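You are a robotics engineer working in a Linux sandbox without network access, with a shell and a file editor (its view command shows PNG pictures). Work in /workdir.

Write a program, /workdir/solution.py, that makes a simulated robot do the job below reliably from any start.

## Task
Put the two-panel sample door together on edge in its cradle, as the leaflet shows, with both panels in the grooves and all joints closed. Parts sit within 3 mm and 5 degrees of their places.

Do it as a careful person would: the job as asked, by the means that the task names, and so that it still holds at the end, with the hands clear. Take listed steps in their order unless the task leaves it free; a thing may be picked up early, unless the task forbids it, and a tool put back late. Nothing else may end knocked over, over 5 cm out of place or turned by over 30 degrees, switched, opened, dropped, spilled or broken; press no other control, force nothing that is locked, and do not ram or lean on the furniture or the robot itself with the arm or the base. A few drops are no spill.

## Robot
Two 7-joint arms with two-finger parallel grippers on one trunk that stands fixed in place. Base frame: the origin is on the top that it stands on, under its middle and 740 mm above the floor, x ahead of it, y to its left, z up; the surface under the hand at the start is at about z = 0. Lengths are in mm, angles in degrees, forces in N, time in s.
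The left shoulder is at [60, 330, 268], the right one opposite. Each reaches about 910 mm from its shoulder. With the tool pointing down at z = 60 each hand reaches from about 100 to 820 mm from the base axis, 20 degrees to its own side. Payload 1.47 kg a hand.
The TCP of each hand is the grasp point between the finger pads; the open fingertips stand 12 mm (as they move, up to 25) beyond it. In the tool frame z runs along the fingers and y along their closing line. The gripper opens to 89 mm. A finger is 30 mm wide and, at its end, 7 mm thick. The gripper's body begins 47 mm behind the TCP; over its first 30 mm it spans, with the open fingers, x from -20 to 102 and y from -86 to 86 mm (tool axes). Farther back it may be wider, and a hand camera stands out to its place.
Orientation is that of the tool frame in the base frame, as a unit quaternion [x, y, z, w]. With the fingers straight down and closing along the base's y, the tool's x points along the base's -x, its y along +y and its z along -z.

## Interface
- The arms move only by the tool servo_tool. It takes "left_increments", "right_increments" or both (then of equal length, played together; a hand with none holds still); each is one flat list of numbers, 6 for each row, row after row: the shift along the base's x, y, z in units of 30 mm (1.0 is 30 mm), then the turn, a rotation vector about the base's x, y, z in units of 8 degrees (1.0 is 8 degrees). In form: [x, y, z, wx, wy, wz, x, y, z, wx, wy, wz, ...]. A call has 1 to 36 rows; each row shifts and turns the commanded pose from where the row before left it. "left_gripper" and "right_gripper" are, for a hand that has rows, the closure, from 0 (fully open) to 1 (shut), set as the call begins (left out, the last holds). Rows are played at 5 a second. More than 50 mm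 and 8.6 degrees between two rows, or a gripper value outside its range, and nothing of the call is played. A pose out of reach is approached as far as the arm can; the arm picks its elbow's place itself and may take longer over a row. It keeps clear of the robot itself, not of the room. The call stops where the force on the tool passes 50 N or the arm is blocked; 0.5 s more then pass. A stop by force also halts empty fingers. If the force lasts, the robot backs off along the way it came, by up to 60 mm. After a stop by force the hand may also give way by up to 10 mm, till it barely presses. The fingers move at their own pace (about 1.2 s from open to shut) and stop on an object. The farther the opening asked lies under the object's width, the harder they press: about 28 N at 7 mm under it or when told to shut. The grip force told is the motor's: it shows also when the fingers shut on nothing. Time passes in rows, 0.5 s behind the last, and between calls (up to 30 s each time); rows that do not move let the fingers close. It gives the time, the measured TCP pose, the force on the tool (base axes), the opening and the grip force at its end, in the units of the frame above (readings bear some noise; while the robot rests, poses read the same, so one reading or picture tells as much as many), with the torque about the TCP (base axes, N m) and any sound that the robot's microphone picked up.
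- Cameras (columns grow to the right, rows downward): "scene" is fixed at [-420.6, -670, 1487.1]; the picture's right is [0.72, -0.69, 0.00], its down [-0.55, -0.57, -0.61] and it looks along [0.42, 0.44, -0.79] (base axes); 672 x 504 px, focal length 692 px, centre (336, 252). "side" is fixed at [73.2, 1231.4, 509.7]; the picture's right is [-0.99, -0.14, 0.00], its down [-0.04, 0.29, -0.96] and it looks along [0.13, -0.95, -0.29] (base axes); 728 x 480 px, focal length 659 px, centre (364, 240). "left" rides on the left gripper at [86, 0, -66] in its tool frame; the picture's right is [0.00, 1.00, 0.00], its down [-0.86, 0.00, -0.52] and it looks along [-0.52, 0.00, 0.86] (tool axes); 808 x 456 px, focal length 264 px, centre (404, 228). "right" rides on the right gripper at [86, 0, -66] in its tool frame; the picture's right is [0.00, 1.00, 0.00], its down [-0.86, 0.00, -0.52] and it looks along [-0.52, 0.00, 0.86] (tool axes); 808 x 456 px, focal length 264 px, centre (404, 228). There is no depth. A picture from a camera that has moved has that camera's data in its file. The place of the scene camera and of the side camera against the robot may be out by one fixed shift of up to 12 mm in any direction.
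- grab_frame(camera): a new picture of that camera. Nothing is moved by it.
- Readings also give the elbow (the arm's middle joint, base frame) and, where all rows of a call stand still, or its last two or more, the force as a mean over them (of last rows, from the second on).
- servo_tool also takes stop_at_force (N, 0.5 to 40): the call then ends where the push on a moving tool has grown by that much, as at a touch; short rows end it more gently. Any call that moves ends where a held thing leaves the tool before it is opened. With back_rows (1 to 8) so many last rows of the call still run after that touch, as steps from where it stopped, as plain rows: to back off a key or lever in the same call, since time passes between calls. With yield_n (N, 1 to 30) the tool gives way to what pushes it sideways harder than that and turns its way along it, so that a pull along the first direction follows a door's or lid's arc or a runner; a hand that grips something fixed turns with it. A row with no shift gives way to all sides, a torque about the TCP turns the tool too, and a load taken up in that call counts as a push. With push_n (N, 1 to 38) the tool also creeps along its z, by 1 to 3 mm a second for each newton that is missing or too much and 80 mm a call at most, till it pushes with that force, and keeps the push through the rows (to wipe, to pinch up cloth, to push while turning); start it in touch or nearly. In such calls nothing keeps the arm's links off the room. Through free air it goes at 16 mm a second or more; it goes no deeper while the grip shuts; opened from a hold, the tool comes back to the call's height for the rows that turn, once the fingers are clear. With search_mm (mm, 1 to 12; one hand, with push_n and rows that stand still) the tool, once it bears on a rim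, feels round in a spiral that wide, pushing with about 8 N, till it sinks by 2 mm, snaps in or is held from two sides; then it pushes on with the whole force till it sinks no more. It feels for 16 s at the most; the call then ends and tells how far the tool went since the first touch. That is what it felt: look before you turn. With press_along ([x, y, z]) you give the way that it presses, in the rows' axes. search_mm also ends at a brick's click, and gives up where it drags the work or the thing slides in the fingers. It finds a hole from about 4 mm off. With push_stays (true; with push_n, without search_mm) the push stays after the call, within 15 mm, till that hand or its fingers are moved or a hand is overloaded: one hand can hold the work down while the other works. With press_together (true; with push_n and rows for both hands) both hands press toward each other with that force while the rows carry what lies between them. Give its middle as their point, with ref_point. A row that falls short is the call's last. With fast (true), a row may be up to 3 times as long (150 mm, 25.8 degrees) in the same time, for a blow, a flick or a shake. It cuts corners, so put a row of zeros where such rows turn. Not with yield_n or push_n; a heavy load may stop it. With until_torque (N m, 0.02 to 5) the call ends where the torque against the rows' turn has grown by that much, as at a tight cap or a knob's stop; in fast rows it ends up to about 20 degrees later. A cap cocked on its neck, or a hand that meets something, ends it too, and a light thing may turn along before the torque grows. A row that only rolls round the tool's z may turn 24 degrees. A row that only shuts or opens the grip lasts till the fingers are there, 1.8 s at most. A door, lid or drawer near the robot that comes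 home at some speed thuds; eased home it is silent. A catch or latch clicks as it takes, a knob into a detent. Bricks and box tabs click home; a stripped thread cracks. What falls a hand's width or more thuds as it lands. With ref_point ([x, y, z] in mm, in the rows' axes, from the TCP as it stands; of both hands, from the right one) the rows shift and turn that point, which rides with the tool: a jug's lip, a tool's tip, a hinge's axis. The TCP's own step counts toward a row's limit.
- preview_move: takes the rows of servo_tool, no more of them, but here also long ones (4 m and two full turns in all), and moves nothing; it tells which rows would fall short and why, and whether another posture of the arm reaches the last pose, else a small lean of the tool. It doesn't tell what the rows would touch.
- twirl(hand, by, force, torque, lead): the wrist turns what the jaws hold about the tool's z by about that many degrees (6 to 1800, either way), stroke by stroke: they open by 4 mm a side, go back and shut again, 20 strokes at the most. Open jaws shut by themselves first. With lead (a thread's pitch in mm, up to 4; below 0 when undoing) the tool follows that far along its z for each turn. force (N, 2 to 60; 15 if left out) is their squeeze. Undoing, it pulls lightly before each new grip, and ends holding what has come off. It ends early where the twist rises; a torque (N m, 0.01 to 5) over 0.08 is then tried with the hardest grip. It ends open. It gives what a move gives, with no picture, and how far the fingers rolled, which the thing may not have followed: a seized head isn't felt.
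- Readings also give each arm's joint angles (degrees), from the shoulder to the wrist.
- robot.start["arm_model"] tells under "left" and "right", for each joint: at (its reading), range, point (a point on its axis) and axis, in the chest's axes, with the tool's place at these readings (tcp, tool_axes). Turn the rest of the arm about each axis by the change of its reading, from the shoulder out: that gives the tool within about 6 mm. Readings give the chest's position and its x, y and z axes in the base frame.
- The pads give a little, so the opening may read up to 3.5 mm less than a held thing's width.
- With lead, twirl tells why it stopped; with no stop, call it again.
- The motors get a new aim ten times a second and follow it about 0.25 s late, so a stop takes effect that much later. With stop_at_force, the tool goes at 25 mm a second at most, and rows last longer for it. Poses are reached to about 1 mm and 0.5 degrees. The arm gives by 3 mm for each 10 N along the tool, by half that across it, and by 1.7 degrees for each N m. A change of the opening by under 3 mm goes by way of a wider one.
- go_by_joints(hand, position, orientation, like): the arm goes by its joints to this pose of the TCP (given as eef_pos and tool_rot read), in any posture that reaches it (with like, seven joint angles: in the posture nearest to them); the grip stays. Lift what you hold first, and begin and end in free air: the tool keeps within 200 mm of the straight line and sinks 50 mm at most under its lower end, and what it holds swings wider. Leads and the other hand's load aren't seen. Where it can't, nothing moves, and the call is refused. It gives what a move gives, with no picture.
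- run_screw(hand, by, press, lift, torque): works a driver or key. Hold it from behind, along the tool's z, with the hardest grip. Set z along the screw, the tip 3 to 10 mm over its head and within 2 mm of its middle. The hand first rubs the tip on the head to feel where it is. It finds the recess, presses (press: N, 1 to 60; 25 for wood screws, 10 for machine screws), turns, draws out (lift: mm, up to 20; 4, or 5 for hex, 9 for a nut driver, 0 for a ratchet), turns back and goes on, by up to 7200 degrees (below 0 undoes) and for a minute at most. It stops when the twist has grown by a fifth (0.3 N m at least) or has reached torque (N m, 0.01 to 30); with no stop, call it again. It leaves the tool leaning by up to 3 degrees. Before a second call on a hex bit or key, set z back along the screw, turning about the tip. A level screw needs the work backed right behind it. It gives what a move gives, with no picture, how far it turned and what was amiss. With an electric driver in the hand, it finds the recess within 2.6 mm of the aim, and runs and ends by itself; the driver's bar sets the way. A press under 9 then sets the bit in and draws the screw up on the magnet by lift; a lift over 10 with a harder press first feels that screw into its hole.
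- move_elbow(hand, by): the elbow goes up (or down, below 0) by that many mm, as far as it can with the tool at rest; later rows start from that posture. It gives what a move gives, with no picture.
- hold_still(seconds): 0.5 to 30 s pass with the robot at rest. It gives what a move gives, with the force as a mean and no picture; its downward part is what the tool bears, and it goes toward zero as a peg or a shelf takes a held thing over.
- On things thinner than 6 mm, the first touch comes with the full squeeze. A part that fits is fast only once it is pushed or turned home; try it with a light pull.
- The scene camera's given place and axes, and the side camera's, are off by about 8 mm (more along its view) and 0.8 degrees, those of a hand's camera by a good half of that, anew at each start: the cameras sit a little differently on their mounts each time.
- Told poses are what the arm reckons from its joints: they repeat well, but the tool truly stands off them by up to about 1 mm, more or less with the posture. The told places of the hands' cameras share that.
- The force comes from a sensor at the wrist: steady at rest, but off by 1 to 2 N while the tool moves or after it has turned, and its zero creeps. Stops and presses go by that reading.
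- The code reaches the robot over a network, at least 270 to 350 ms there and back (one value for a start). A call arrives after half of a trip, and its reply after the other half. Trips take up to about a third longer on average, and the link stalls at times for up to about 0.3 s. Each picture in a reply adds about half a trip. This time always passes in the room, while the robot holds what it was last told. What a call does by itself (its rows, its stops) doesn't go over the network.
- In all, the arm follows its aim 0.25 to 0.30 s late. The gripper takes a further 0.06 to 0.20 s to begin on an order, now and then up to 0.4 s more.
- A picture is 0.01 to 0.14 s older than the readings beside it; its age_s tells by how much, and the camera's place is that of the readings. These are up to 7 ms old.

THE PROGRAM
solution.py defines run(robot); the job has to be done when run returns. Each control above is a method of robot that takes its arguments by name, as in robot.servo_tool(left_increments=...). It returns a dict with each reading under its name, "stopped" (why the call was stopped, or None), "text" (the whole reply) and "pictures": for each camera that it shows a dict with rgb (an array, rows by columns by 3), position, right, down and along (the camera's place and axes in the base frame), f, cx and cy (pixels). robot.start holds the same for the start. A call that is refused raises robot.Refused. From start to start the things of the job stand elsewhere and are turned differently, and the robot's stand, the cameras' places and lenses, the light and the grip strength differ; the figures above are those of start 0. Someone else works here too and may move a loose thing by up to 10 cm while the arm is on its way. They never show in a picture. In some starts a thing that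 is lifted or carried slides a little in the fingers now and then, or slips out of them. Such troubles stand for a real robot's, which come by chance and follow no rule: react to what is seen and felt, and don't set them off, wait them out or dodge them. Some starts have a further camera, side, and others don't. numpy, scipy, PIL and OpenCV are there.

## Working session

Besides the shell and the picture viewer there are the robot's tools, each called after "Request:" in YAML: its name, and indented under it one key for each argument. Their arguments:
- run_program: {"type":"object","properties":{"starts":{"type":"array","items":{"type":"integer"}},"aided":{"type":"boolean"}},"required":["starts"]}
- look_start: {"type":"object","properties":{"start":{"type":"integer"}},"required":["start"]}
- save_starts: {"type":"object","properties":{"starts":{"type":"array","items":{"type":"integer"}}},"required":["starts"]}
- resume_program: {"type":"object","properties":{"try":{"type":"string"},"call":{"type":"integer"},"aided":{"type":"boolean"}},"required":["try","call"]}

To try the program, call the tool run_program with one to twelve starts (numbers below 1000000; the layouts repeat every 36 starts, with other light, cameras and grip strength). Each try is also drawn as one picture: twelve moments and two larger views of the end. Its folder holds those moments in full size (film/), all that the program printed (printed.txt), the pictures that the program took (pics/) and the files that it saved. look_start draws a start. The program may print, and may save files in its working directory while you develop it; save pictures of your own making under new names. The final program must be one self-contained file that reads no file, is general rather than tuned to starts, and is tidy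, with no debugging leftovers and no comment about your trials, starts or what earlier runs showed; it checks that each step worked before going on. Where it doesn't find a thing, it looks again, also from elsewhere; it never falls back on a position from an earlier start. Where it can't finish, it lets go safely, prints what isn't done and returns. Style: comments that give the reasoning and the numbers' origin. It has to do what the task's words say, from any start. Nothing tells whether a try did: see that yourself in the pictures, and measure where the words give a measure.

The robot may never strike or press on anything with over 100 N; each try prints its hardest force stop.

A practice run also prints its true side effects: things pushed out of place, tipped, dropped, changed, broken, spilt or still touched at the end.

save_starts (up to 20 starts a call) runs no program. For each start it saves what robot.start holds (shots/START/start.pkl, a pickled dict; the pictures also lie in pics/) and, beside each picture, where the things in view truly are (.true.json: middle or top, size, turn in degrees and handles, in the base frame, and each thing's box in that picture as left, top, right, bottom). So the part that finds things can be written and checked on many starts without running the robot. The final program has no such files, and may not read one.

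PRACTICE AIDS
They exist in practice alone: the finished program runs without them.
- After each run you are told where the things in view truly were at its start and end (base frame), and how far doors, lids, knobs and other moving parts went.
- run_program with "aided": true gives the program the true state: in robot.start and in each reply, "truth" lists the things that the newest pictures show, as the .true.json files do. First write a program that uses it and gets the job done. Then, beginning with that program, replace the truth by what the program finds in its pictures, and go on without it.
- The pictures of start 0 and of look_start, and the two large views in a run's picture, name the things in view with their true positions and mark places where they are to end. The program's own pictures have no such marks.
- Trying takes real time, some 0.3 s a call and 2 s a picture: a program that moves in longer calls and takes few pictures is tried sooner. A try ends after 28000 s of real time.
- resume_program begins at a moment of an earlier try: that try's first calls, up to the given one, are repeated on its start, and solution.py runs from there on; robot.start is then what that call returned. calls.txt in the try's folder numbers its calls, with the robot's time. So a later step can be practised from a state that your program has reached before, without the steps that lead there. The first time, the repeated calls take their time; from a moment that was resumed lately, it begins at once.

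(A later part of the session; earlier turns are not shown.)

```bash
cd /workdir && cat src/2_vision.py
```

```text
# ----------------------------------------------------------------------------------------------
# Vision. Straight edges are matched between pictures into lines in space, the known shapes are
# tried along these lines, and the best tries are fitted to the edges to a fraction of a pixel.
# ----------------------------------------------------------------------------------------------

# Spreads (three shifts, three turns) that the fits allow. The first two are the robot's own
# figures for a camera's mount and for the tool's true place against the told one.
MOUNT_SPREAD = np.array([4, 4, 6, 0.5, 0.5, 0.5])
VIEW_SPREAD = np.array([0.6, 0.6, 0.6, 0.1, 0.1, 0.1])
LOOSE = np.array([30, 30, 30, 20, 20, 20.0])
SNUG = np.array([1, 1, 1, 0.3, 0.3, 0.3])
UPRIGHT = np.array([30, 30, 0.02, 0.01, 0.01, 20])


def told_pose(picture):
    axes = Rotation.from_matrix(np.c_[picture["right"], picture["down"], picture["along"]])
    return pose(picture["position"], axes.as_matrix())


class Camera:
    """A hand's camera: its told place in the tool frame and the error of that place."""

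    def __init__(self, picture, tool):
        self.mount = inverse(tool) @ told_pose(picture)
        self.error, self.table_warmth = np.zeros(6), 0

    def tool_pose(self, eye, target, roll):
        """The tool's pose for a look at the target, which then shows 8 degrees above the
        picture's middle, away from the fingers."""
        along = unit(target - eye)
        right = unit(np.cross(along, EX + 0.01 * EY))
        axes = np.c_[right, np.cross(along, right), along] @ turn(EZ, roll) @ turn(EX, -8)
        return pose(eye, axes) @ inverse(self.mount)

    def takes_in(self, tool, points):
        """Which points lie well inside the picture, and above the fingertips in it."""
        x, y, z = carry(inverse(tool @ self.mount), points).T
        return (np.abs(x) < 1.35 * z) & (y > -0.75 * z) & ((y < 0.1 * z) | (np.abs(x) > 0.6 * z + y))


class View:
    """One picture with its camera's pose. robot_balls mark what the robot itself covers."""

    def __init__(self, camera, picture, robot_balls):
        self.camera, self.told, self.tweak = camera, told_pose(picture), np.zeros(6)
        self.focal, self.centre = picture["f"], np.array([picture["cx"], picture["cy"]]) - 0.5
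        self.rgb = np.ascontiguousarray(picture["rgb"], np.uint8)
        self.size = np.array(self.rgb.shape[1::-1])
        self.robot_balls = robot_balls

    @property
    def pose(self):
        return self.told @ nudge(self.camera.error + self.tweak)

    @property
    def eye(self):
        return self.pose[:3, 3]

    def rays(self, pixels):
        flat = (pixels - self.centre) / self.focal
        return unit(np.concatenate([flat, np.ones_like(flat[..., :1])], -1)) @ self.pose[:3, :3].T

    def project(self, points):
        """Pixels of points; those behind the camera land far outside the picture."""
        where = self.pose
        local = (points - where[:3, 3]) @ where[:3, :3]
        return self.centre + self.focal * local[..., :2] / np.maximum(local[..., 2:], 1e-3)

    def cells(self, pixels):
        """Array indices of pixels. Those outside fall on the rim, where nothing counts as seen."""
        whole = (pixels + 0.5).clip(0, self.size - 1).astype(int)
        return whole[..., 1], whole[..., 0]

    @cached_property
    def clear_to(self):
        """For each pixel, how far its ray goes before it meets the robot."""
        coarse = np.stack(np.meshgrid(*[np.arange(1.5, n, 4) for n in self.size]), -1)
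        rays, clear = self.rays(coarse), np.full(coarse.shape[:2], FAR, np.uint16)
        for offset, radius in zip(self.robot_balls[:, :3] - self.eye, self.robot_balls[:, 3] + 2):
            if length(offset) > radius + 15:        # not the balls round this very camera
                covered = rays @ offset > np.sqrt(offset @ offset - radius ** 2)
                clear[covered] = np.minimum(clear[covered], length(offset) - radius)
        clear = cv2.morphologyEx(clear, cv2.MORPH_OPEN, np.ones((3, 3)))
        clear = cv2.resize(clear, self.size.tolist(), interpolation=cv2.INTER_NEAREST)
        return np.pad(clear[3:-3, 3:-3], 3)

    def sight(self, points):
        """The cells in which points in space lie, and whether they are in view there."""
        cells = self.cells(self.project(points))
        return cells, length(points - self.eye) < self.clear_to[cells]

    @cached_property
    def warmth(self):
        """Red against blue, which tells the kit from the blue table in light and shade alike."""
        red, _, blue = cv2.split(cv2.blur(self.rgb, (3, 3)).astype(np.float32))
        return (red - blue) / (red + blue + 10)

    @cached_property
    def nearness(self):
        """For eight directions of an edge, how near each pixel is to such an edge (0 to 255)."""
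        smooth = cv2.GaussianBlur(self.rgb, (0, 0), 0.7)
        rows, columns = np.nonzero(cv2.Canny(smooth, 40, 90, L2gradient=True))
        slope = (cv2.Sobel(smooth, cv2.CV_32F, 0, 1) - 1j * cv2.Sobel(smooth, cv2.CV_32F, 1, 0))
        double_angle = np.angle((slope[rows, columns] ** 2).sum(1), deg=True)
        maps = []
        for direction in range(0, 360, 45):
            alike = np.abs(wrap(double_angle - direction)) < 45
            canvas = np.ones(self.rgb.shape[:2], np.uint8)
            canvas[rows[alike], columns[alike]] = 0
            maps.append(255 * np.exp(-(cv2.distanceTransform(canvas, cv2.DIST_L2, 3) / 2.2) ** 2))
        return np.array(maps, np.uint8)

    @cached_property
    def strokes(self):
        """End pixels of the straight edges in brightness and in colour."""
        channels = self.rgb[..., 1], (self.warmth * 250 + 110).clip(0, 255).astype(np.uint8)
        found = [cv2.createLineSegmentDetector().detect(c.copy())[0] for c in channels]
        ends = np.concatenate([f for f in found if f is not None] + [np.zeros((0, 1, 4))])
        ends = ends.reshape(-1, 2, 2)
        clear = self.clear_to[self.cells(ends.mean(1))] > self.eye[2] - 50
        return ends[clear & (length(ends[:, 1] - ends[:, 0]) > 18)]

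    def edginess(self, points, tangents):
        """How well edges through points in space show here (0 to 1), and which are in view."""
        pixels = self.project(points)
        way = self.project(points + tangents) - pixels
        direction = np.round(np.arctan2(way[..., 1], way[..., 0]) * 8 / np.pi).astype(int) % 8
        cells = self.cells(pixels)
        in_view = length(points - self.eye) < self.clear_to[cells]
        return self.nearness[(direction, *cells)] / 255, in_view

    def unhidden(self, points, bodies):
        """Which of some points are in view and hidden by none of the bodies."""
        shows = self.sight(points)[1]
        for body in bodies:
            local = carry(inverse(body.pose), np.r_[self.eye[None], points[shows]])
            shows[shows] = ~body.shape.hides(local[0], local[1:])
        return shows

    def visible(self, body, bodies):
        """Indices of the body's edge points that nothing known hides."""
        lifted = body.shape.points + 0.2 * body.shape.outward
        shows = self.unhidden(carry(body.pose, lifted), dict.fromkeys([body, *bodies]))
        if body.shape is PANEL:     # its facets are all of one grey: the outline counts most
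            inner = PANEL.hides(eye := (inverse(body.pose) @ self.pose)[:3, 3], 2 * lifted - eye)
            shows &= ~inner | (np.arange(len(shows)) % 4 == 0)
        return np.flatnonzero(shows)

    def crossings(self, body, index, reach):
        """Look across the body's edges for the picture's, up to `reach` pixels to each side.

        Returns, for each point and each half pixel of that way, the exact offset and the slope
        of the edge there (0 for none), and the directions looked in.
        """
        points = carry(body.pose, body.shape.points[index])
        pixels = self.project(points)
        way = unit(self.project(points + body.shape.tangents[index] @ body.pose[:3, :3].T) - pixels)
        across, steps = way[:, ::-1] * (1, -1), np.arange(-reach - 1, reach + 1.1, 0.5)
        profile = 0
        for aside in (-1, 0, 1):
            spots = (pixels + aside * way)[:, None] + steps[:, None] * across[:, None]
            profile = profile + cv2.remap(self.rgb, spots.astype(np.float32), None,
                                          cv2.INTER_CUBIC, borderMode=cv2.BORDER_REPLICATE) / 3
        # Slopes count against the brightness there, so that edges in the shade weigh as much.
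        profile *= 200 / (profile.mean((1, 2), keepdims=True) + 20)
        slope = length(profile[:, 2:] - profile[:, :-2])
        before, here, after = slope[:, :-2], slope[:, 1:-1], slope[:, 2:]
        offsets = steps[2:-2] + (before - after) / np.minimum(before - 2 * here + after, -1e-6) / 4
        peaks = (here > before) & (here >= after)
        return offsets * peaks, here * peaks, across

    def offsets(self, body, index, reach):
        """Offsets to the likeliest edges, their weights and the directions looked in."""
        offsets, slopes, across = self.crossings(body, index, reach)
        best = np.arange(len(index)), (slopes * np.exp(-2 * (offsets / reach) ** 2)).argmax(1)
        return offsets[best], ((slopes[best] - 10) / 25).clip(0, 1), across     # grain stays under 10

    def rates(self, body, index, across):
        """By how many pixels edge points move across for a nudge of the body, and of the view."""
        relative, points = inverse(self.pose) @ body.pose, body.shape.points[index]
        local = carry(relative, points)
        rate = np.c_[across, -(across * local[:, :2]).sum(1) / local[:, 2]] * self.focal / local[:, 2:]
        own = rate @ relative[:3, :3]
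        by_view = -np.c_[rate, np.radians(np.cross(local, rate))]
        return {body: np.c_[own, np.radians(np.cross(points, own))],
                self: by_view, self.camera: by_view}


def calibrate(views):
    """First estimate of the cameras' mounts: rays to the same spot in two pictures must meet."""
    sift, rays = cv2.SIFT_create(1500, contrastThreshold=0.02), []
    spots = [sift.detectAndCompute(cv2.cvtColor(view.rgb, cv2.COLOR_RGB2GRAY),
                                   np.uint8(view.clear_to == FAR)) for view in views]
    for (a, (keys_a, looks_a)), (b, (keys_b, looks_b)) in itertools.combinations(zip(views, spots), 2):
        if min(len(keys_a), len(keys_b)) > 1 and 60 < length(a.eye - b.eye) < 550:
            pairs = np.array([(keys_a[best.queryIdx].pt, keys_b[best.trainIdx].pt) for best, second
                              in cv2.BFMatcher().knnMatch(looks_a, looks_b, 2)
                              if best.distance < 0.8 * second.distance]).reshape(-1, 2, 2)
            rays.append((a, b, pairs - 0.25))       # SIFT's pixels are a quarter off
    cameras = list(dict.fromkeys(view.camera for view in views))

    def misses(errors):
        for camera, error in zip(cameras, errors.reshape(-1, 6)):
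            camera.error = error * MOUNT_SPREAD
        pixels = [errors / 3]
        for a, b, pairs in rays:
            base, ray_b = unit(b.eye - a.eye), b.rays(pairs[:, 1])
            normal_a, normal_b = np.cross(base, a.rays(pairs[:, 0])), np.cross(base, ray_b)
            pixels.append(a.focal * (normal_a * ray_b).sum(1)
                          / np.hypot(length(normal_a), length(normal_b)))
        return np.concatenate(pixels)

    errors = np.zeros(6 * len(cameras))
    for tolerance in (3, 0.5):
        errors = least_squares(misses, errors, loss="cauchy", f_scale=tolerance, max_nfev=15).x
    log("calibrated", (np.abs(misses(errors)) < 0.5).sum(), len(misses(errors)), *[c.error for c in cameras])  # DEV
    misses(errors)
    for camera in cameras:
        # The table is the bluest thing in view, whatever the camera's colour cast.
        camera.table_warmth = np.median([np.percentile(view.warmth, 15)
                                         for view in views if view.camera is camera])
    for view in views:
        del view.clear_to       # it was drawn for the uncorrected camera


def leap(mover, sights, spread, reach):
    """The nudge of a body or view that brings most points onto edges, of all within reach.

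    Thin shadows and the lips of grooves lie a pixel or two apart and would trap a plain fit.
    """
    tables, rates = [np.zeros((1, 4 * reach + 3))], [np.zeros((1, 6))]
    for view, body, index in sights:
        _, slopes, across = view.crossings(body, index, reach)
        merits = np.pad(np.sqrt(((slopes - 10) / 70).clip(0, 1)), ((0, 0), (1, 1)))
        tables.append(cv2.filter2D(merits, -1, np.array([[0.1, 0.6, 1, 0.6, 0.1]])))
        tables[-1][:, [0, -1]] = 0
        rates.append(view.rates(body, index, across)[mover])
    table, rates = np.concatenate(tables), np.concatenate(rates)
    # Line searches along the six axes and along random mixes that are scaled to show alike.
    normal = rates.T @ rates / len(rates) + np.diag(spread ** -2.0)
    ways = np.random.default_rng(0).multivariate_normal(np.zeros(6), inverse(normal), 24)
    ways = np.r_[np.eye(6), inverse(normal), ways]
    ways /= np.maximum(np.abs(rates @ ways.T).max(0), length(ways / spread))[:, None]
    steps = (np.arange(-reach, reach + 0.1, 0.5)[:, None, None] * ways).reshape(-1, 6)
    best, moves = np.zeros(6), 2 * (steps @ rates.T + reach) + 1.5
    for _ in range(6):
        cells = (moves + 2 * rates @ best).clip(0, 4 * reach + 2).astype(int)
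        merits = table[np.arange(len(table)), cells].sum(1) - length((best + steps) / spread) ** 2
        best = best + steps[merits.argmax()]
    return best


def fit(views, spreads, bodies, reach=4, anchors=(), cameras=()):
    """Move bodies till their edges lie on the pictures', which may be `reach` pixels away.

    spreads: the bodies to move, each with how far it may be off, in its own axes.
    bodies: all that may hide them. anchors: bodies that stay, and so pin down the views, which
    may then shift a little. cameras: those whose mounts are fitted too.
    Returns the spread that is left of each moved body.
    """
    def settle():
        for mover, slot in slots.items():
            if mover in origins:
                mover.pose = origins[mover] @ nudge(drift[slot])
            elif mover in cameras:
                mover.error = drift[slot]
            else:
                mover.tweak = drift[slot]

    loose_views = views if anchors or cameras else []
    movers = {**dict.fromkeys(cameras, MOUNT_SPREAD), **dict.fromkeys(loose_views, VIEW_SPREAD),
              **spreads}
    slots = {mover: np.arange(6) + 6 * i for i, mover in enumerate(movers)}
    prior = np.concatenate(list(movers.values())) ** -2.0
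    origins = {body: body.pose for body in spreads}
    drift = np.concatenate([camera.error for camera in cameras]
                           + [view.tweak for view in loose_views] + [np.zeros(6 * len(spreads))])
    sights = [(view, body, index) for view in views for body in [*spreads, *anchors]
              if len(index := view.visible(body, bodies)) > 2]
    for mover in [*loose_views, *spreads]:
        own = [(view, body, index) for view, body, index in sights
               if body is mover or (view is mover and body in (anchors or spreads))]
        drift[slots[mover]] += leap(mover, own, movers[mover], reach)
        settle()
    for near in (2, 1.5, 1.5, 1.5):     # Gauss-Newton steps
        normal, pull = np.diag(prior), -prior * drift
        for view, body, index in sights:
            offsets, weights, across = view.offsets(body, index, near)
            weights = weights / (1 + (3 * offsets / near) ** 2) ** 2
            rates = view.rates(body, index, across)
            jacobian = np.hstack([rates[mover] for mover in rates if mover in slots])
            slot = np.concatenate([slots[mover] for mover in rates if mover in slots])
            normal[np.ix_(slot, slot)] += jacobian.T @ (jacobian * weights[:, None])
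            pull[slot] += jacobian.T @ (weights * offsets)
        drift += np.linalg.solve(normal, pull)
        settle()
    left = np.sqrt(np.diag(inverse(normal)))
    return {body: left[slots[body]] for body in spreads}


def support(views, body, bodies):
    """How many of the body's edge points show in the pictures, and how many should."""
    shown = expected = 0
    for view in views:
        index = view.visible(body, bodies)
        if len(index):
            offsets, weights, _ = view.offsets(body, index, 1.5)
            shown += (np.minimum(4 * weights, 1) * np.exp(-(offsets / 0.9) ** 4)).sum()
            expected += len(index)
    return shown, expected


def lines_in_space(views):
    """End points of the straight edges on which three views or more agree, the best first."""
    found = []
    for view in views:
        ends, tries = view.rays(view.strokes), []
        normals = unit(np.cross(ends[:, 0], ends[:, 1]))
        for other in views:
            if not 40 < length(other.eye - view.eye) < 600:
                continue
            # A stroke and its camera span a plane; two such planes cut in the edge itself.
            theirs = other.rays(other.strokes)
            planes = unit(np.cross(theirs[:, 0], theirs[:, 1]))
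            depths = (planes @ (other.eye - view.eye)) / (ends @ planes.T + 1e-9)
            heights = view.eye[2] + depths * ends[..., 2:]
            i, j = np.nonzero(((heights > -3) & (heights < 350) & (depths > 60)).all(1)
                              & (np.abs(normals @ planes.T) < 0.985))
            lines = view.eye + depths[i, :, j][..., None] * ends[i]
            way = theirs[j, 1] - theirs[j, 0]
            shares = np.einsum("nek,nk->ne", unit(lines - other.eye) - theirs[j, :1], way)
            shares = np.sort(shares, 1) / (way * way).sum(1, keepdims=True)
            overlap = np.ptp(shares.clip(0, 1), axis=1) / np.maximum(1, np.ptp(shares, axis=1))
            keep = (overlap > 0.4) & (np.abs(length(lines[:, 1] - lines[:, 0]) - 235) < 200)
            tries.append((i[keep], lines[keep]))
        if not tries:
            continue
        stroke, lines = map(np.concatenate, zip(*tries))
        points = np.linspace(lines[:, 0], lines[:, 1], 8, axis=1)
        tangents, merit = unit(lines[:, 1:] - lines[:, :1]), 0
        for other in views:
            shows, in_view = other.edginess(points, tangents)
            merit = merit + (shows * in_view).mean(1) ** 3 - 0.15 * in_view.mean(1)
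        order = np.argsort(-merit)
        best = order[np.unique(stroke[order], return_index=True)[1]]
        found += [(merit[i], lines[i], view.eye) for i in best if merit[i] > 1.3]
    found.sort(key=lambda entry: -entry[0] * np.sqrt(length(entry[1][1] - entry[1][0])))
    rest, distinct = np.reshape([(*line, eye) for _, line, eye in found], (-1, 3, 3)), []
    while len(rest):
        # A better line accounts for every stroke that it runs along in that stroke's picture.
        (a, b, _), rest = rest[0], rest[1:]
        distinct.append((a, b))
        eyes = rest[:, 2:]
        ends, ray_a, ray_b = unit(rest[:, :2] - eyes), unit(a - eyes), unit(b - eyes)
        aside = np.abs((ends * unit(np.cross(ray_a, ray_b))).sum(-1)).max(1)
        along = length(ends - (ray_a + ray_b) / 2) / length(ray_b - ray_a)
        rest = rest[(aside * views[0].focal > 2) | (along.max(1) > 0.9)]
    return np.reshape(distinct, (-1, 2, 3))


def coloured_like(views, shape, points):
    """For sets of points in space, the share of their sightings that has the shape's colour.

    Against the table, wood is warmer by 0.17 to 0.38, primer and paper by 0.12 to 0.24.
    """
    least, most = (0.08, 0.29) if shape in (PANEL, LEAFLET) else (0.13, 1)
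    fitting = seen = 0
    for view in views:
        cells, in_view = view.sight(points)
        warmth = view.warmth[cells] - view.camera.table_warmth
        fitting = fitting + (in_view & (warmth > least) & (warmth < most)).sum(-1)
        seen = seen + in_view.sum(-1)
    return fitting / np.maximum(seen, 2 * points.shape[-2])


def poses_along(shape, line):
    """Poses in which one of the shape's ridges runs along a line, in steps of about 7 mm."""
    def frame(ends):
        way = unit(ends[1] - ends[0])
        side = unit(np.cross(EZ + 1e-6 * EX, way))
        return pose(ends[0], np.c_[way, side, np.cross(way, side)])

    rolls = np.arange(0, 360, 3 if shape is PANEL else 9)
    if shape in FIXTURES:
        level = np.c_[line[:, :2], [line[:, 2].mean()] * 2]
        line, rolls = level, rolls[:int(length(level - line).max() < 3)]
    found = [np.zeros((0, 4, 4))]
    for ridge in shape.ridges:
        whole, seen = length(ridge[1] - ridge[0]), length(line[1] - line[0])
        if 0.3 * whole < seen < whole + 10:
            slides = np.linspace(3, seen - whole - 3, int((whole - seen + 10) / 7) + 2)
            steps = pose(slides[:, None, None] * EX, turn(EX, rolls)).reshape(-1, 4, 4)
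            found.append(frame(line) @ steps @ inverse(frame(ridge)))
    found = np.concatenate(found)
    if shape in FIXTURES:
        found = found[(np.abs(found[:, 2, 3]) < 7) & (found[:, 2, 2] > 0.99)]
        found[:, 2, 3] = 0
    return found


def likeness(views, shape, poses):
    """Quick scores of a stack of poses: the share of the sketch that lies on edges."""
    points, tangents, shows = shape.sketch
    points, tangents = carry(poses, points), tangents @ np.swapaxes(poses[:, :3, :3], 1, 2)
    shown = expected = 0
    for view in views:
        cell = (4 * unit(view.eye - points) @ poses[:, :3, :3] + 4.5).astype(int) @ (81, 9, 1)
        edginess, in_view = view.edginess(points, tangents)
        in_view &= shows[cell, np.arange(points.shape[1])]
        shown, expected = shown + (edginess * in_view).sum(1), expected + in_view.sum(1)
    return shown / (expected + 20)


def sunk(body, bodies, depth):
    """Whether a body would reach that deep into the table or into another body."""
    def enters(a, b):
        local = carry(inverse(b.pose) @ a.pose, a.shape.probes)
        if b.shape in RAILS:        # grooves and mortises may well hold something
            local = local[np.abs(local[:, 1]) < HALF_WIDE - GROOVE_DEPTH - depth]
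        elif b.shape is STILE:
            local = local[local[:, 2] < -depth]
        return any(((local > low + depth) & (local < high - depth)).all(1).sum() > 1
                   for low, high in b.shape.boxes)

    return body.points()[:, 2].min() < -depth - 1 or any(
        enters(body, other) or enters(other, body)
        or (other.shape is body.shape is PANEL and length(body.place - other.place) < 25)
        for other in bodies if other is not body)


def afloat(body, bodies):
    """Whether a body would hang in the air, higher up than an unseen part could bear it."""
    points = body.points()
    borne = points[:, 2] < 50
    for other in bodies:
        borne |= other.shape.holds(carry(inverse(other.pose), points), 6)
    round_middle = (points[borne] - body.place) @ (turn(EZ, np.arange(0, 360, 20)) @ EX).T
    return round_middle.max(0, initial=-FAR).min() < -35


def best_along(views, line, shape, bodies):
    """Quick scores and poses of the best few tries of a shape along a line."""
    middle = line.mean(0)
    views = [view for view in views if view.sight(middle)[1]]
    views = sorted(views, key=lambda view: length(view.eye - middle))[:7]
    core = grid(*np.linspace(shape.low, shape.high, 5)[[1, 3]].T)
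    if shape is LEAFLET:
        core = (shape.corners + shape.corners.mean(0)) / 2
    poses = poses_along(shape, line)
    poses = poses[(poses[:, 2, :3] @ shape.corners.T).min(1) + poses[:, 2, 3] > -6]
    poses = poses[coloured_like(views, shape, carry(poses, core)) > 0.65]
    for body in bodies:
        if length(body.points() - middle).min() < 200:
            poses = poses[~body.shape.holds(carry(inverse(body.pose) @ poses, core)).any(1)]
    if not len(poses):
        return []
    scores = likeness(views, shape, poses)
    return [(scores[i], poses[i]) for i in np.argsort(-scores)[:4]]


def best_fit(views, shape, poses, bodies, spread, overlap=2.5):
    """Fit a shape from each of some poses; the body that explains most edges, if any does.

    A true pose shows 0.6 to 0.9 of its edges. A panel's faint sides show less, and so does
    the rack while the panels in it aren't known.
    """
    least = {RACK: 0.3, PANEL: 0.42}.get(shape, 0.5)
    best, most = None, 15
    for where in poses:
        body = Body(shape, where)
        for reach in (5, 2):
            fit(views, {body: spread}, bodies, reach)
        shown, expected = support(views, body, bodies)
        body.share = shown / (expected + 1)
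        if shown - least * expected > most and not sunk(body, bodies, overlap):
            best, most = body, shown - least * expected
    return best


def distinct(shape, poses, count, by):
    """The first few of some poses that put the shape at least so far from one another."""
    kept = []
    for where in poses:
        corners = carry(where @ np.array(shape.twins), grid(*zip(shape.low, shape.high)))
        if all(length(corners - other).max(1).min() > by for _, other in kept):
            kept.append((where, corners[0]))
            if len(kept) == count:
                break
    return [where for where, _ in kept]


def find(views, lines, shape, bodies, most=1):
    """Up to `most` bodies of a shape that aren't among the known ones, the surest first."""
    points = np.linspace(lines[:, 0], lines[:, 1], 5, axis=1)
    fresh, tries, found = coloured_like(views, shape, points) > 0.15, {}, []
    while len(found) < most:
        known = bodies + found
        for body in known:
            margin = 12 if body.shape is LEAFLET else 2
            fresh &= body.shape.holds(carry(inverse(body.pose), points), margin).mean(1) < 0.7
        for i in np.flatnonzero(fresh):
            if i not in tries and sum(bool(tries[j]) for j in tries if fresh[j]) < 40:
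                tries[i] = best_along(views, lines[i], shape, known)
        ranked = sorted(itertools.chain(*tries.values()), key=lambda entry: -entry[0])
        poses = (where for _, where in ranked if not sunk(Body(shape, where), found, 4)
                 and (shape in FIXTURES or not afloat(Body(shape, where), known)))
        body = best_fit(views, shape, distinct(shape, poses, 10, 6), known,
                        UPRIGHT if shape in FIXTURES else LOOSE)
        if body is None:
            break
        found.append(body)
    return found


def find_near(views, shape, guess, bodies, spread, pivot=(0, 0, 0)):
    """The body at about a guessed pose, or None. spread: how far it may be off, in its own
    axes, where it turns about the pivot."""
    random, pivot, pool = np.random.default_rng(0), pose(pivot), guess[None]
    for scale in (1, 0.4, 0.15):
        steps = pivot @ nudge(random.normal(size=(400, 6)) * spread * scale) @ inverse(pivot)
        pool = np.r_[pool, pool[np.arange(400) % len(pool)] @ steps]
        pool = pool[np.argsort(-likeness(views, shape, pool))]
        pool = np.array(distinct(shape, pool, 8, 2))
    return best_fit(views, shape, [guess, *pool[:3]], bodies, 3 * np.array(spread, float), 7)


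def groove_signs(views, rail, bodies):
    """Evidence for (above 0) or against a groove in each narrow side of a rail.

    Across a plain side the brightness runs evenly, to 0.1 of itself; a groove breaks it by 0.4
    to 1.4.
    """
    signs = np.zeros(2)
    for view, (i, side) in itertools.product(views, enumerate(both(HALF_WIDE + 0.3))):
        points = carry(rail.pose, grid(np.linspace(-6, 6, 9), [side], np.linspace(-55, 55, 23)))
        lanes = view.unhidden(points, bodies).reshape(9, -1).all(0)
        pixels = view.project(points).reshape(9, -1, 2)
        (u, v), (du, dv) = unit(pixels[4, 12] - pixels[4, 10]), pixels[-1, 11] - pixels[0, 11]
        breadth = abs(u * dv - v * du)      # under 4 pixels, blur mixes the side with the rest
        if lanes.sum() > 7 and breadth > 4:
            profile = np.median(cv2.remap(view.rgb[..., 0], pixels[:, lanes].astype(np.float32),
                                          None, cv2.INTER_LINEAR), 1)
            uneven = np.ptp(profile - np.linspace(*profile[[0, -1]], 9)) / (profile.mean() + 1)
            GROOVE_LOG.append((i, breadth, uneven, profile, lanes.mean()))  # DEV
            signs[i] += lanes.mean() * min(1, breadth / 4 - 1) * np.log(uneven.clip(0.1, 1) / 0.26)
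    return signs
```

```bash
cd /workdir && cat src/3_arm.py src/4_robot.py
```

```text
# ----------------------------------------------------------------------------------------------
# The arms: kinematics, clearances and paths. The robot keeps clear of itself but not of the
# room, so every move is first checked here, with the arm as balls and the room as boxes.
# ----------------------------------------------------------------------------------------------

# Shoulder to elbow, elbow to wrist and wrist to TCP with all joints at zero (from arm_model).
UPPER_ARM, FOREARM, HAND = np.array([[52.5, 0, 293], [-77.5, 0, 342.5], [-76, 0, 246.8]])
FULL_OPENING = 89.0
PARKED = np.array([-75.0, -30, 0, 110, 0, 100, 0])      # hand high up, out on the arm's own side
JOINT_WEIGHTS = np.array([1, 1, 1, 1, 0.7, 0.7, 0.4])   # what a degree of each joint costs


def fingertip(opening):
    """How far the tips stand beyond the TCP: they swing on 55 mm links, from 12 up to 25."""
    return np.sqrt(55 ** 2 - (opening / 2 - 9.5) ** 2) - 30


def finger_balls(opening):
    """Rows of x, y, z and radius in the tool frame: 30 x 38 x 7 pads, their backs and links."""
    tip, inner = fingertip(opening), opening / 2
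    link = np.array([0, np.interp(opening, (0, 45, 89), (44, 65, 78)),
                     np.interp(opening, (0, 45, 89), (-41, -50, -65)), 11])
    knuckle = np.array([0, inner + 13, tip - 45, 13])
    balls = [(x, inner + 3.5, tip - z, 3.5) for x in np.linspace(-11.5, 11.5, 5)
             for z in np.linspace(3.5, 34.5, 6) if abs(x) > 11 or z < 10]
    balls += [(x, inner + y, tip, 0) for x in both(15) for y in (0, 6)]
    balls += [(0, inner + 7.5, tip - z, 7.5) for z in (18, 25, 32)]
    balls = np.array(balls + [knuckle, (knuckle + link) / 2, link])
    return np.r_[balls, balls * (1, -1, 1, 1)]


# The gripper's body, the box on its back, the camera on its strut and the wrist, as measured
# in pictures of one hand taken by the other.
PALM_BALLS = np.array(
    [(x, y, -56, 10) for x in both(11) for y in (-43, -22, 0, 22, 43)]
    + [(0, y, -72, 25) for y in (-30, 0, 30)] + [(0, y, -100, 34) for y in both(22)]
    + [(0, y, -132, 40) for y in both(13)] + [(0, 0, -z, 43) for z in (165, 200, 235, 268)]
    + [(-42, y, z, 18) for y in both(8) for z in (-89, -106)]
    + [(94, 0, -79, 26), (60, 0, -103, 15), (0, 46, -163, 14)], float)


def hand_balls(opening):
    return np.r_[finger_balls(opening), PALM_BALLS]


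def part_balls(shape, where=pose()):
    """Balls that fill a part, for the checks while it is carried."""
    radius = max(shape.high[0], 8)
    spans = [np.linspace(*both(half - radius), int(half / 12) + 2) for half in shape.high[1:]]
    centres = carry(where, grid([0], *spans))
    return np.c_[centres, np.full(len(centres), radius + 2)]


def moved(frames, balls):
    centres = carry(frames, balls[:, :3])
    return np.concatenate([centres, np.broadcast_to(balls[:, 3:], centres.shape[:-1] + (1,))], -1)


def ball_gap(balls, others):
    """Least gap between two sets of balls; either may be a stack of sets."""
    a, b = balls[..., :3], others[..., :3]
    square = (a * a).sum(-1)[..., None] + (b * b).sum(-1)[..., None, :]
    distance = np.sqrt(np.abs(square - 2 * a @ np.swapaxes(b, -1, -2)))
    return (distance - balls[..., 3:] - others[..., None, :, 3]).min((-1, -2))


# The mast between the arms: its foot, the plate on it and the pole that leans back.
MAST_BALLS = np.array([(-10, 0, 20, 56), (-10, 0, 70, 48), (50, 0, 108, 38), (-85, 0, 108, 55)]
                      + [(15 - z / 4, 0, z, 38) for z in range(100, 950, 50)], float)


class Room:
    """The table top and a list of boxes, each as (pose, low corner, high corner)."""

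    def __init__(self, boxes):
        self.boxes = [(inverse(where @ pose((low + high) / 2)), (high - low) / 2)
                      for where, low, high in boxes]

    def gap(self, balls, enough=60, table=0):
        """Least gap of a set of balls, or of each set in a stack, told up to `enough`.

        table: the height at which to reckon with the table's top.
        """
        centres, radii = balls[..., :3].reshape(-1, 3), balls[..., 3].ravel()
        gaps = np.minimum(centres[:, 2] - radii - table, enough)
        middle, size = (centres.max(0) + centres.min(0)) / 2, np.ptp(centres, axis=0) / 2
        for to_box, half in self.boxes:
            clear = np.abs(carry(to_box, middle[None])[0]) - half - np.abs(to_box[:3, :3]) @ size
            if clear.max() > enough + radii.max():
                continue
            beyond = np.abs(to_box[:3, :3] @ centres.T + to_box[:3, 3:]) - half[:, None]
            most = beyond.max(0)
            near = np.flatnonzero(most - radii < gaps)
            distance = length(np.maximum(beyond[:, near].T, 0)) + np.minimum(most[near], 0)
            gaps[near] = np.minimum(gaps[near], distance - radii[near])
        return gaps.reshape(balls.shape[:-1]).min(-1)


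class Arm:
    """Kinematics of one arm. Joint angles are as the robot reads them, singly or in stacks."""

    def __init__(self, model, chest):
        self.shoulder = np.add(chest, model["point"][0])
        self.limits = np.array(model["range"], float)
        # The rolling joints of the left arm count the other way round.
        self.signs = np.where(np.arange(7) % 2, 1, np.sign(model["axis"][0][2]))
        self.column = np.array([(*self.shoulder[:2], z, 66 if z == 0 else 52)
                                for z in range(0, 300, 40)], float)
        self.beaten = []        # postures on the latest paths: the way in is a way out again

    def _links(self, joints):
        """Each link's axes, and the places of elbow, wrist and TCP."""
        joints, links = joints * self.signs, [np.eye(3)]
        for i in range(7):
            links.append(links[-1] @ turn(EY if i % 2 else EZ, joints[..., i]))
        elbow = self.shoulder + links[3] @ UPPER_ARM
        wrist = elbow + links[4] @ FOREARM
        return links, elbow, wrist, wrist + links[6] @ HAND

    def tool(self, joints):
        links, _, _, tcp = self._links(joints)
        return pose(tcp, links[7] * (-1, -1, 1))

    def balls(self, joints):
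        """Balls round the upper arm, and round the rest. The housings bulge sideways."""
        links, elbow, wrist, _ = self._links(joints)
        upper = [(0, y, z, 56) for y in both(68) for z in (0, 60, 120)] + [(0, 0, 200, 62)]
        fore = [(x, y, z, 54) for y in both(52) for x, z in ((0, 0), (-70, 50))]
        fore += [(-77.5, 0, z, 54) for z in (120, 175, 230, 285)]
        hinge = [(0, y, 0, 46) for y in both(42)]
        return (moved(pose(self.shoulder, links[2]), np.array(upper, float)),
                np.concatenate([moved(pose(elbow, links[4]), np.array(fore, float)),
                                moved(pose(wrist, links[5]), np.array(hinge, float))], -2))

    def jacobian(self, joints):
        """The tool's shift (mm) and turn (degrees) for one degree of each joint."""
        links, elbow, wrist, tcp = self._links(joints)
        pivots = [self.shoulder] * 3 + [elbow, wrist, wrist, tcp]
        axes = np.stack([links[i][..., :, 1 if i % 2 == 0 else 2] for i in range(1, 8)], -2)
        levers = np.stack([tcp - pivot for pivot in pivots], -2)
        columns = np.concatenate([np.radians(np.cross(axes, levers)), axes], -1)
        return np.swapaxes(columns, -1, -2) * self.signs

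    def slack(self, joints):
        """Degrees to the nearest end of a joint's range; the elbow is straight at 23."""
        slack = np.minimum(joints - self.limits[:, 0], self.limits[:, 1] - joints).min(-1)
        return np.minimum(slack, joints[..., 3] - 35)

    def postures(self, target):
        """The postures that reach a tool pose, solved in closed form for each 4 degrees of
        the last joint: it fixes the wrist's place, whose distance gives the elbow's angle."""
        q7 = np.arange(-168.0, 169, 4)
        link6 = target[:3, :3] @ turn(EZ, 180 - q7)
        reach = target[:3, 3] - link6 @ HAND - self.shoulder
        upper, fore = length(UPPER_ARM), length(FOREARM)
        bend = (length(reach) ** 2 - upper ** 2 - fore ** 2) / (2 * upper * fore)
        straight = np.arccos(unit(UPPER_ARM) @ unit(FOREARM))
        q4 = np.degrees(np.arccos(bend.clip(-1, 1)) + straight)
        in4, in6 = turn(EY, -q4) @ UPPER_ARM + FOREARM, np.einsum("nij,ni->nj", link6, reach)
        lean = in4[:, 2] / np.hypot(in6[:, 0], in6[:, 2])
        found = []
        for side in both(1):
            q6 = np.degrees(side * np.arccos(lean.clip(-1, 1)) - np.arctan2(in6[:, 0], in6[:, 2]))
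            in5 = np.einsum("nij,nj->ni", turn(EY, q6), in6)
            q5 = np.degrees(np.arctan2(in4[:, 1], in4[:, 0]) - np.arctan2(in5[:, 1], in5[:, 0]))
            link3 = link6 @ turn(EY, -q6) @ turn(EZ, -q5) @ turn(EY, -q4)
            q1 = np.degrees(np.arctan2(link3[:, 1, 2], link3[:, 0, 2]))
            q2 = np.degrees(np.arccos(link3[:, 2, 2].clip(-1, 1)))
            q3 = np.degrees(np.arctan2(link3[:, 2, 1], -link3[:, 2, 0]))
            for shoulder in (np.c_[q1, q2, q3], np.c_[q1 + 180, -q2, q3 + 180]):
                found.append(np.c_[shoulder, q4, q5, q6, q7][np.maximum(abs(bend), abs(lean)) < 1])
        found = wrap(np.concatenate(found)) * self.signs
        return found[self.slack(found) > 5]

    def strain(self, joints):
        """How awkward postures are: near a joint's end or a singularity, with the elbow low,
        the forearm twisted or the arm turned backward."""
        scaled = self.jacobian(joints) / np.array([5, 5, 5, 1, 1, 1])[:, None]
        ease = np.linalg.svd(scaled, compute_uv=False)[..., -1]
        elbow_height = self._links(joints)[1][..., 2]
        return (np.maximum(0, 30 - self.slack(joints)) / 15 + np.maximum(0, 0.3 - ease) * 10
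                + np.maximum(0, 480 - elbow_height) / 150 + np.abs(joints[..., 4]) / 200
                + np.maximum(0, np.abs(joints[..., 0] + joints[..., 2]) - 105) / 25)

    def follow(self, joints, target):
        """The postures on a straight way of the tool, or None if a joint's end is in the way.

        The least joint motion is taken at each step, as the robot's own servo does.
        """
        start = self.tool(joints)
        steps, way = int(max(np.divide(apart(start, target), (15, 5)))) + 1, [joints]
        for share in np.r_[np.arange(1, steps + 1) / steps, 1]:
            aim = between(start, target, share)
            change = np.linalg.pinv(self.jacobian(joints)) @ difference(self.tool(joints), aim)
            joints = joints + change
            if np.abs(change).max() > 20 or self.slack(joints) < 4:
                return None
            way.append(joints)
        return np.array(way)


class Planner:
    """Clearances and paths of one arm that bears given balls, among given things."""

    def __init__(self, arm, tool_balls, room, robot_balls):
        self.arm, self.tool_balls, self.room, self.robot_balls = arm, tool_balls, room, robot_balls

    def arm_gap(self, joints):
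        """Least gap of the links to anything, and of the hand to the robot."""
        upper, fore = self.arm.balls(joints)
        hand = moved(self.arm.tool(joints), self.tool_balls[self.tool_balls[:, 3] > 5])
        outer = np.concatenate([fore, hand], -2)
        return np.min([self.room.gap(fore), ball_gap(hand, upper),
                       ball_gap(outer, np.r_[self.robot_balls, self.arm.column]),
                       ball_gap(upper, self.robot_balls), self.room.gap(upper) + 20], 0)

    def gap(self, joints):
        hand = moved(self.arm.tool(joints), self.tool_balls)
        return np.minimum(self.arm_gap(joints), self.room.gap(hand))

    def ranked_postures(self, target, near=None, margin=8):
        """Clear postures for a tool pose with their costs, the best first."""
        joints = self.arm.postures(target)
        if len(joints):
            gaps = self.arm_gap(joints)
            joints, gaps = joints[gaps > margin], gaps[gaps > margin]
        if not len(joints):
            return []
        costs = self.arm.strain(joints) + np.maximum(0, 45 - gaps) / 30
        if near is not None:
            costs = costs + length((joints - near) * JOINT_WEIGHTS) / 250
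        return [(costs[i], joints[i]) for i in np.argsort(costs)]

    def stroke(self, above, target, near=None):
        """Cost and first posture of a clear straight run between two tool poses, or None."""
        tried = []
        for cost, joints in self.ranked_postures(target, near):
            if any(np.abs(joints - other).max() < 15 for other in tried):
                continue
            tried.append(joints)
            way = self.arm.follow(joints, above)
            gap = 0 if way is None else self.arm_gap(way).min()
            if gap > 8:
                return cost + self.arm.strain(way[-1]) / 2 + max(0, 35 - gap) / 15, way[-1]
            if len(tried) == 4:
                break
        return None

    def waypoints(self, ends, margin, random):
        """Clear, everyday postures about and above the way between two, and their gaps."""
        joints = ends[0] + (ends[1] - ends[0]) * random.uniform(-0.2, 1.2, (900, 1)).clip(0, 1)
        easing = (PARKED - joints) * random.random((900, 1)) * (0, 1, 1, 1, 1, 1, 0)
        easing[:, 0] = -easing[:, 2]        # joints 1 and 3 together give the arm's bearing
        joints += easing + random.normal(size=joints.shape) * random.uniform(3, 30, (900, 1))
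        for end, some in zip(ends, (joints[:400:4], joints[1:400:4])):
            # Ways out of a tight place: the tool shifted without a turn, and the elbow swung.
            jacobian = self.arm.jacobian(end)
            some[:] = (end + random.normal(70 * EZ, 50, (100, 3)) @ np.linalg.pinv(jacobian).T[:3]
                       + random.normal(0, 25, (100, 1)) * np.linalg.svd(jacobian)[2][-1])
        # Near a singularity, or with the tool upturned, go_by_joints may take another posture.
        tame = ((self.arm.slack(joints) > 10) & (np.abs(joints[:, 1]) < 50)
                & (np.abs(joints[:, 5]) > 25) & (self.arm.tool(joints)[:, 2, 2] < -0.4))
        rises = [self.arm.follow(end, shifted(self.arm.tool(end), by * EZ))
                 for end in ends for by in (40, 90, 160)]
        joints = np.array([rise[-1] for rise in rises if rise is not None]
                          + [*self.arm.beaten[-50:], *joints[tame], *ends])
        gaps = self.gap(joints)
        return joints[gaps > margin + 2][:400], gaps[gaps > margin + 2][:400]

    def path(self, start, goal, margin, random):
        """Postures between which the joints may run evenly, or None.

        The cheapest route over random waypoints is tried, and a leg that isn't clear is struck
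        out. The path keeps the margin, except near an end that is itself closer to something.
        """
        ends = np.array([start, goal])
        end_gaps = self.gap(ends)

        def clear(a, b):
            way = np.linspace(a, b, int(np.abs(b - a).max() / 2.5) + 2)
            for some in (way[3::6], way):
                off = np.abs(some[:, None] - ends).max(-1)
                wanted = np.minimum(margin, (end_gaps - 2 + off * margin / 75).min(-1))
                if len(some) and (self.gap(some) < wanted).any():
                    return False
            return True

        if clear(start, goal):
            return [start, goal]
        nodes, gaps = self.waypoints(ends, margin, random)
        nodes, gaps = np.r_[ends, nodes], np.r_[end_gaps, gaps]
        spots = np.c_[nodes * JOINT_WEIGHTS, self.arm.tool(nodes)[:, :3, 3] / 5]
        costs = length(spots[:, None] - spots) ** 1.5 * (150 - gaps[:, None] - gaps) + 1
        is_clear = cache(lambda i, j: clear(nodes[i], nodes[j]))
        for _ in range(120):
            onward, route = dijkstra(costs, indices=1, return_predecessors=True)[1], [0]
            while onward[route[-1]] >= 0:
                route.append(onward[route[-1]])
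            blocked = [(i, j) for i, j in zip(route, route[1:]) if not is_clear(i, j)]
            if not blocked:
                break
            for i, j in blocked:
                costs[i, j] = costs[j, i] = np.inf
        if blocked or route[-1] != 1:
            return None
        short = [0]
        while short[-1] != 1:
            short.append(next(j for j in route[::-1] if is_clear(short[-1], j)))
        self.arm.beaten += list(nodes[short[1:-1]])
        return list(nodes[short])
# ----------------------------------------------------------------------------------------------
# The robot: checked moves and aimed pictures.
# ----------------------------------------------------------------------------------------------

ROW_UNITS = np.array([30, 30, 30, 8, 8, 8])


class Trouble(Exception):
    """A step didn't go as planned. The job goes on from what a new look shows."""


class Hand:
    """One arm with its gripper and camera."""

    def __init__(self, name, bench):
        self.name, self.bench = name, bench
        self.arm = Arm(bench.state["arm_model"][name], bench.state["chest position"])
        self.camera = Camera(bench.state["pictures"][name], self.tool)
        self.aim = self.tool                    # the commanded pose, from which new rows count
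        self.held, self.grip = None, None       # a body, and its pose in the tool frame
        self.width = 0                          # of that body, between the pads

    def reading(self, what):
        return np.array(self.bench.state[f"{self.name}_{what}"], float)

    @property
    def tool(self):
        axes = Rotation.from_quat(self.reading("tool_rot")).as_matrix()
        return pose(self.reading("eef_pos"), axes)

    @property
    def joints(self):
        return self.reading("joint angles")

    @property
    def opening(self):
        return float(self.reading("opening").clip(0, FULL_OPENING))

    @property
    def other(self):
        return next(hand for hand in self.bench.hands if hand is not self)

    def tool_balls(self):
        load = [part_balls(self.held.shape, self.grip)] if self.held else []
        return np.concatenate([hand_balls(self.opening)] + load)

    def balls(self, joints):
        """The whole arm in a posture, with what it holds."""
        hand = moved(self.arm.tool(joints), self.tool_balls())
        return np.concatenate([self.arm.column, *self.arm.balls(joints), hand[hand[:, 3] > 5]])

    def planner(self, other_postures=None, without=()):
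        """A planner among the things, with the other arm as it stands or in given postures."""
        others = [self.other.balls(joints) for joints in other_postures or [self.other.joints]]
        return Planner(self.arm, self.tool_balls(), self.bench.room(without),
                       np.concatenate([MAST_BALLS, *others]))

    def reach(self, goal, margin=30):
        """Go by the joints to a posture, round all that is known to be in the way. Returns
        whether there was such a way."""
        for _ in range(3):
            if np.abs(goal - self.joints).max() < 25 and max(apart(self.aim, self.arm.tool(goal))) < 2:
                return True
            path = self.planner().path(self.joints, goal, margin, self.bench.random)
            if path is None:
                log("    NO PATH", margin, self.name, self.joints.round(1).tolist(), goal.round(1).tolist(), self.other.joints.round(1).tolist())  # DEV
                return False
            here = path.pop(0)
            while path and np.abs(here - self.joints).max() < 25:       # else plan anew
                if self.leg(here, path[0]):
                    here = path.pop(0)
                else:
                    path.insert(0, (here + path[0]) / 2)
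        return False

    def travel(self, goal):
        if not any(self.reach(goal, margin) for margin in (30, 22, 15, 12)):
            raise Trouble(f"the {self.name} arm finds no clear way")

    def leg(self, start, end):
        """Run the joints evenly from one posture to another. Returns False if that is too far
        for one go: go_by_joints won't bow out by 200 mm or sink by 50, so stay well inside."""
        tools = self.arm.tool(np.linspace(start, end, 15))
        tips, target = tools[:, :3, 3], tools[-1]
        bow = length(tips - np.linspace(tips[0], tips[-1], 15)).max()
        if bow > 110 or tips[[0, -1], 2].min() - tips[:, 2].min() > 25:
            return False
        try:
            stop = self.bench.call(
                "go_by_joints", hand=self.name, like=end.tolist(), position=tips[-1].tolist(),
                orientation=Rotation.from_matrix(target[:3, :3]).as_quat().tolist())
            self.aim = self.tool if stop else target
        except self.bench.robot.Refused:
            log("    REFUSED", self.name, self.joints.round(1).tolist(), end.round(1).tolist(), self.other.joints.round(1).tolist(), self.opening, bool(self.held))  # DEV
            if np.abs(end - start).max() > 15:
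                return False
            stop = self.slide(target)       # so short a leg is nearly straight
        log("    leg", self.name, target[:3, 3].round(), end.round(), "off %.0f" % np.abs(self.joints - end).max(), "open", self.opening, stop or "")  # DEV
        self.check_hold()
        if stop and "left the tool" not in stop:
            # Something unknown stands ahead: fence it off, so as not to run into it again.
            ahead = self.tool[:3, 3] + 90 * unit(tips[-1] - self.tool[:3, 3])
            self.bench.fences.append((pose(ahead), np.array([-50, -50, -FAR]), np.full(3, 50)))
            self.bench.unsure.append(ahead)
            raise Trouble(f"the {self.name} arm was stopped on its way")
        return True

    def gripping(self):
        """Whether the fingers still press on what they took. The pads give by up to 3.5 mm."""
        return self.reading("grip_force") > 5 and self.opening > max(self.width - 5, 1.5)

    def check_hold(self):
        if self.held and not self.gripping():
            raise Trouble("a part has slipped out of the fingers")

    def park(self):
        if not self.reach(PARKED):
            if not self.other.held:     # that arm may be what bars the way
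                self.other.reach(PARKED)
            self.travel(PARKED)

    def slide(self, target, step=20, **options):
        """Move the tool straight to a pose, by `step` mm a row; returns why it stopped, if so."""
        six = difference(self.aim, target)
        count = int(max(length(six[:3]) / step, length(six[3:]) / min(step, 6))) + 1
        for done in range(0, count, 36):
            rows = (six / count / ROW_UNITS).tolist() * min(36, count - done)
            stop = self.bench.call("servo_tool", **{f"{self.name}_increments": rows}, **options)
            log("    slide", self.name, six.round(1), "left", difference(self.tool, target).round(1), "F", self.reading("wrist_force"), "open", self.opening, stop or "")  # DEV
            if stop:
                break
        if stop and "on the row's line" in stop:
            share = (self.tool - self.aim)[:3, 3] @ six[:3] / (six[:3] @ six[:3] + 0.1)
            self.aim = between(self.aim, target, np.clip(share, 0, 1))
        else:
            self.aim = self.tool if stop else target
        self.check_hold()
        return stop

    def open_to(self, opening):
        closure = float(np.clip(1 - opening / FULL_OPENING, 0, 1))
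        self.bench.call("servo_tool", **{f"{self.name}_increments": [0] * 6,
                                         f"{self.name}_gripper": closure})
        log("    open_to", opening, "->", self.opening, "grip", self.reading("grip_force"), "F", self.reading("wrist_force"))  # DEV

    def snap(self):
        self.bench.call("hold_still", seconds=0.5)      # the picture must match the told pose
        picture = self.bench.robot.grab_frame(camera=self.name)["pictures"][self.name]
        covers = [MAST_BALLS]
        for hand in self.bench.hands:
            covers += [hand.arm.column, hand.arm.balls(hand.joints)[1] - (0, 0, 0, 8),
                       moved(hand.tool, hand_balls(hand.opening))]
        record("view", self.name, picture, np.concatenate(covers), self.bench.state, [(NAMES[b.shape], b.pose) for b in self.bench.bodies])  # DEV
        view = View(self.camera, picture, np.concatenate(covers))
        self.bench.notice(view)
        return view

    def vantages(self, points, eyes, planner):
        """Costs and postures for the best few of some looks at a set of points, the best first.

        eyes: pairs of a cost and a place for the camera.
        """
        target, best = points.mean(0), []
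        for wish, eye in sorted(eyes, key=first):
            if len(best) == 8:
                break
            sight = np.c_[np.linspace(target + 45 * unit(eye - target), eye, 40), np.zeros(40)]
            if min(planner.room.gap(sight), ball_gap(sight, planner.robot_balls),
                   ball_gap(sight, self.arm.column)) < 2:
                continue
            found = []
            for roll in range(0, 360, 30):
                tool = self.camera.tool_pose(eye, target, roll)
                if planner.room.gap(moved(tool, planner.tool_balls)) > 28:
                    missed = 1 - self.camera.takes_in(tool, points).mean()
                    found += [(wish + cost + 4 * missed, joints) for cost, joints
                              in planner.ranked_postures(tool, self.joints, margin=22)[:1]]
            best += sorted(found, key=first)[:1]
        return sorted(best, key=first)
```

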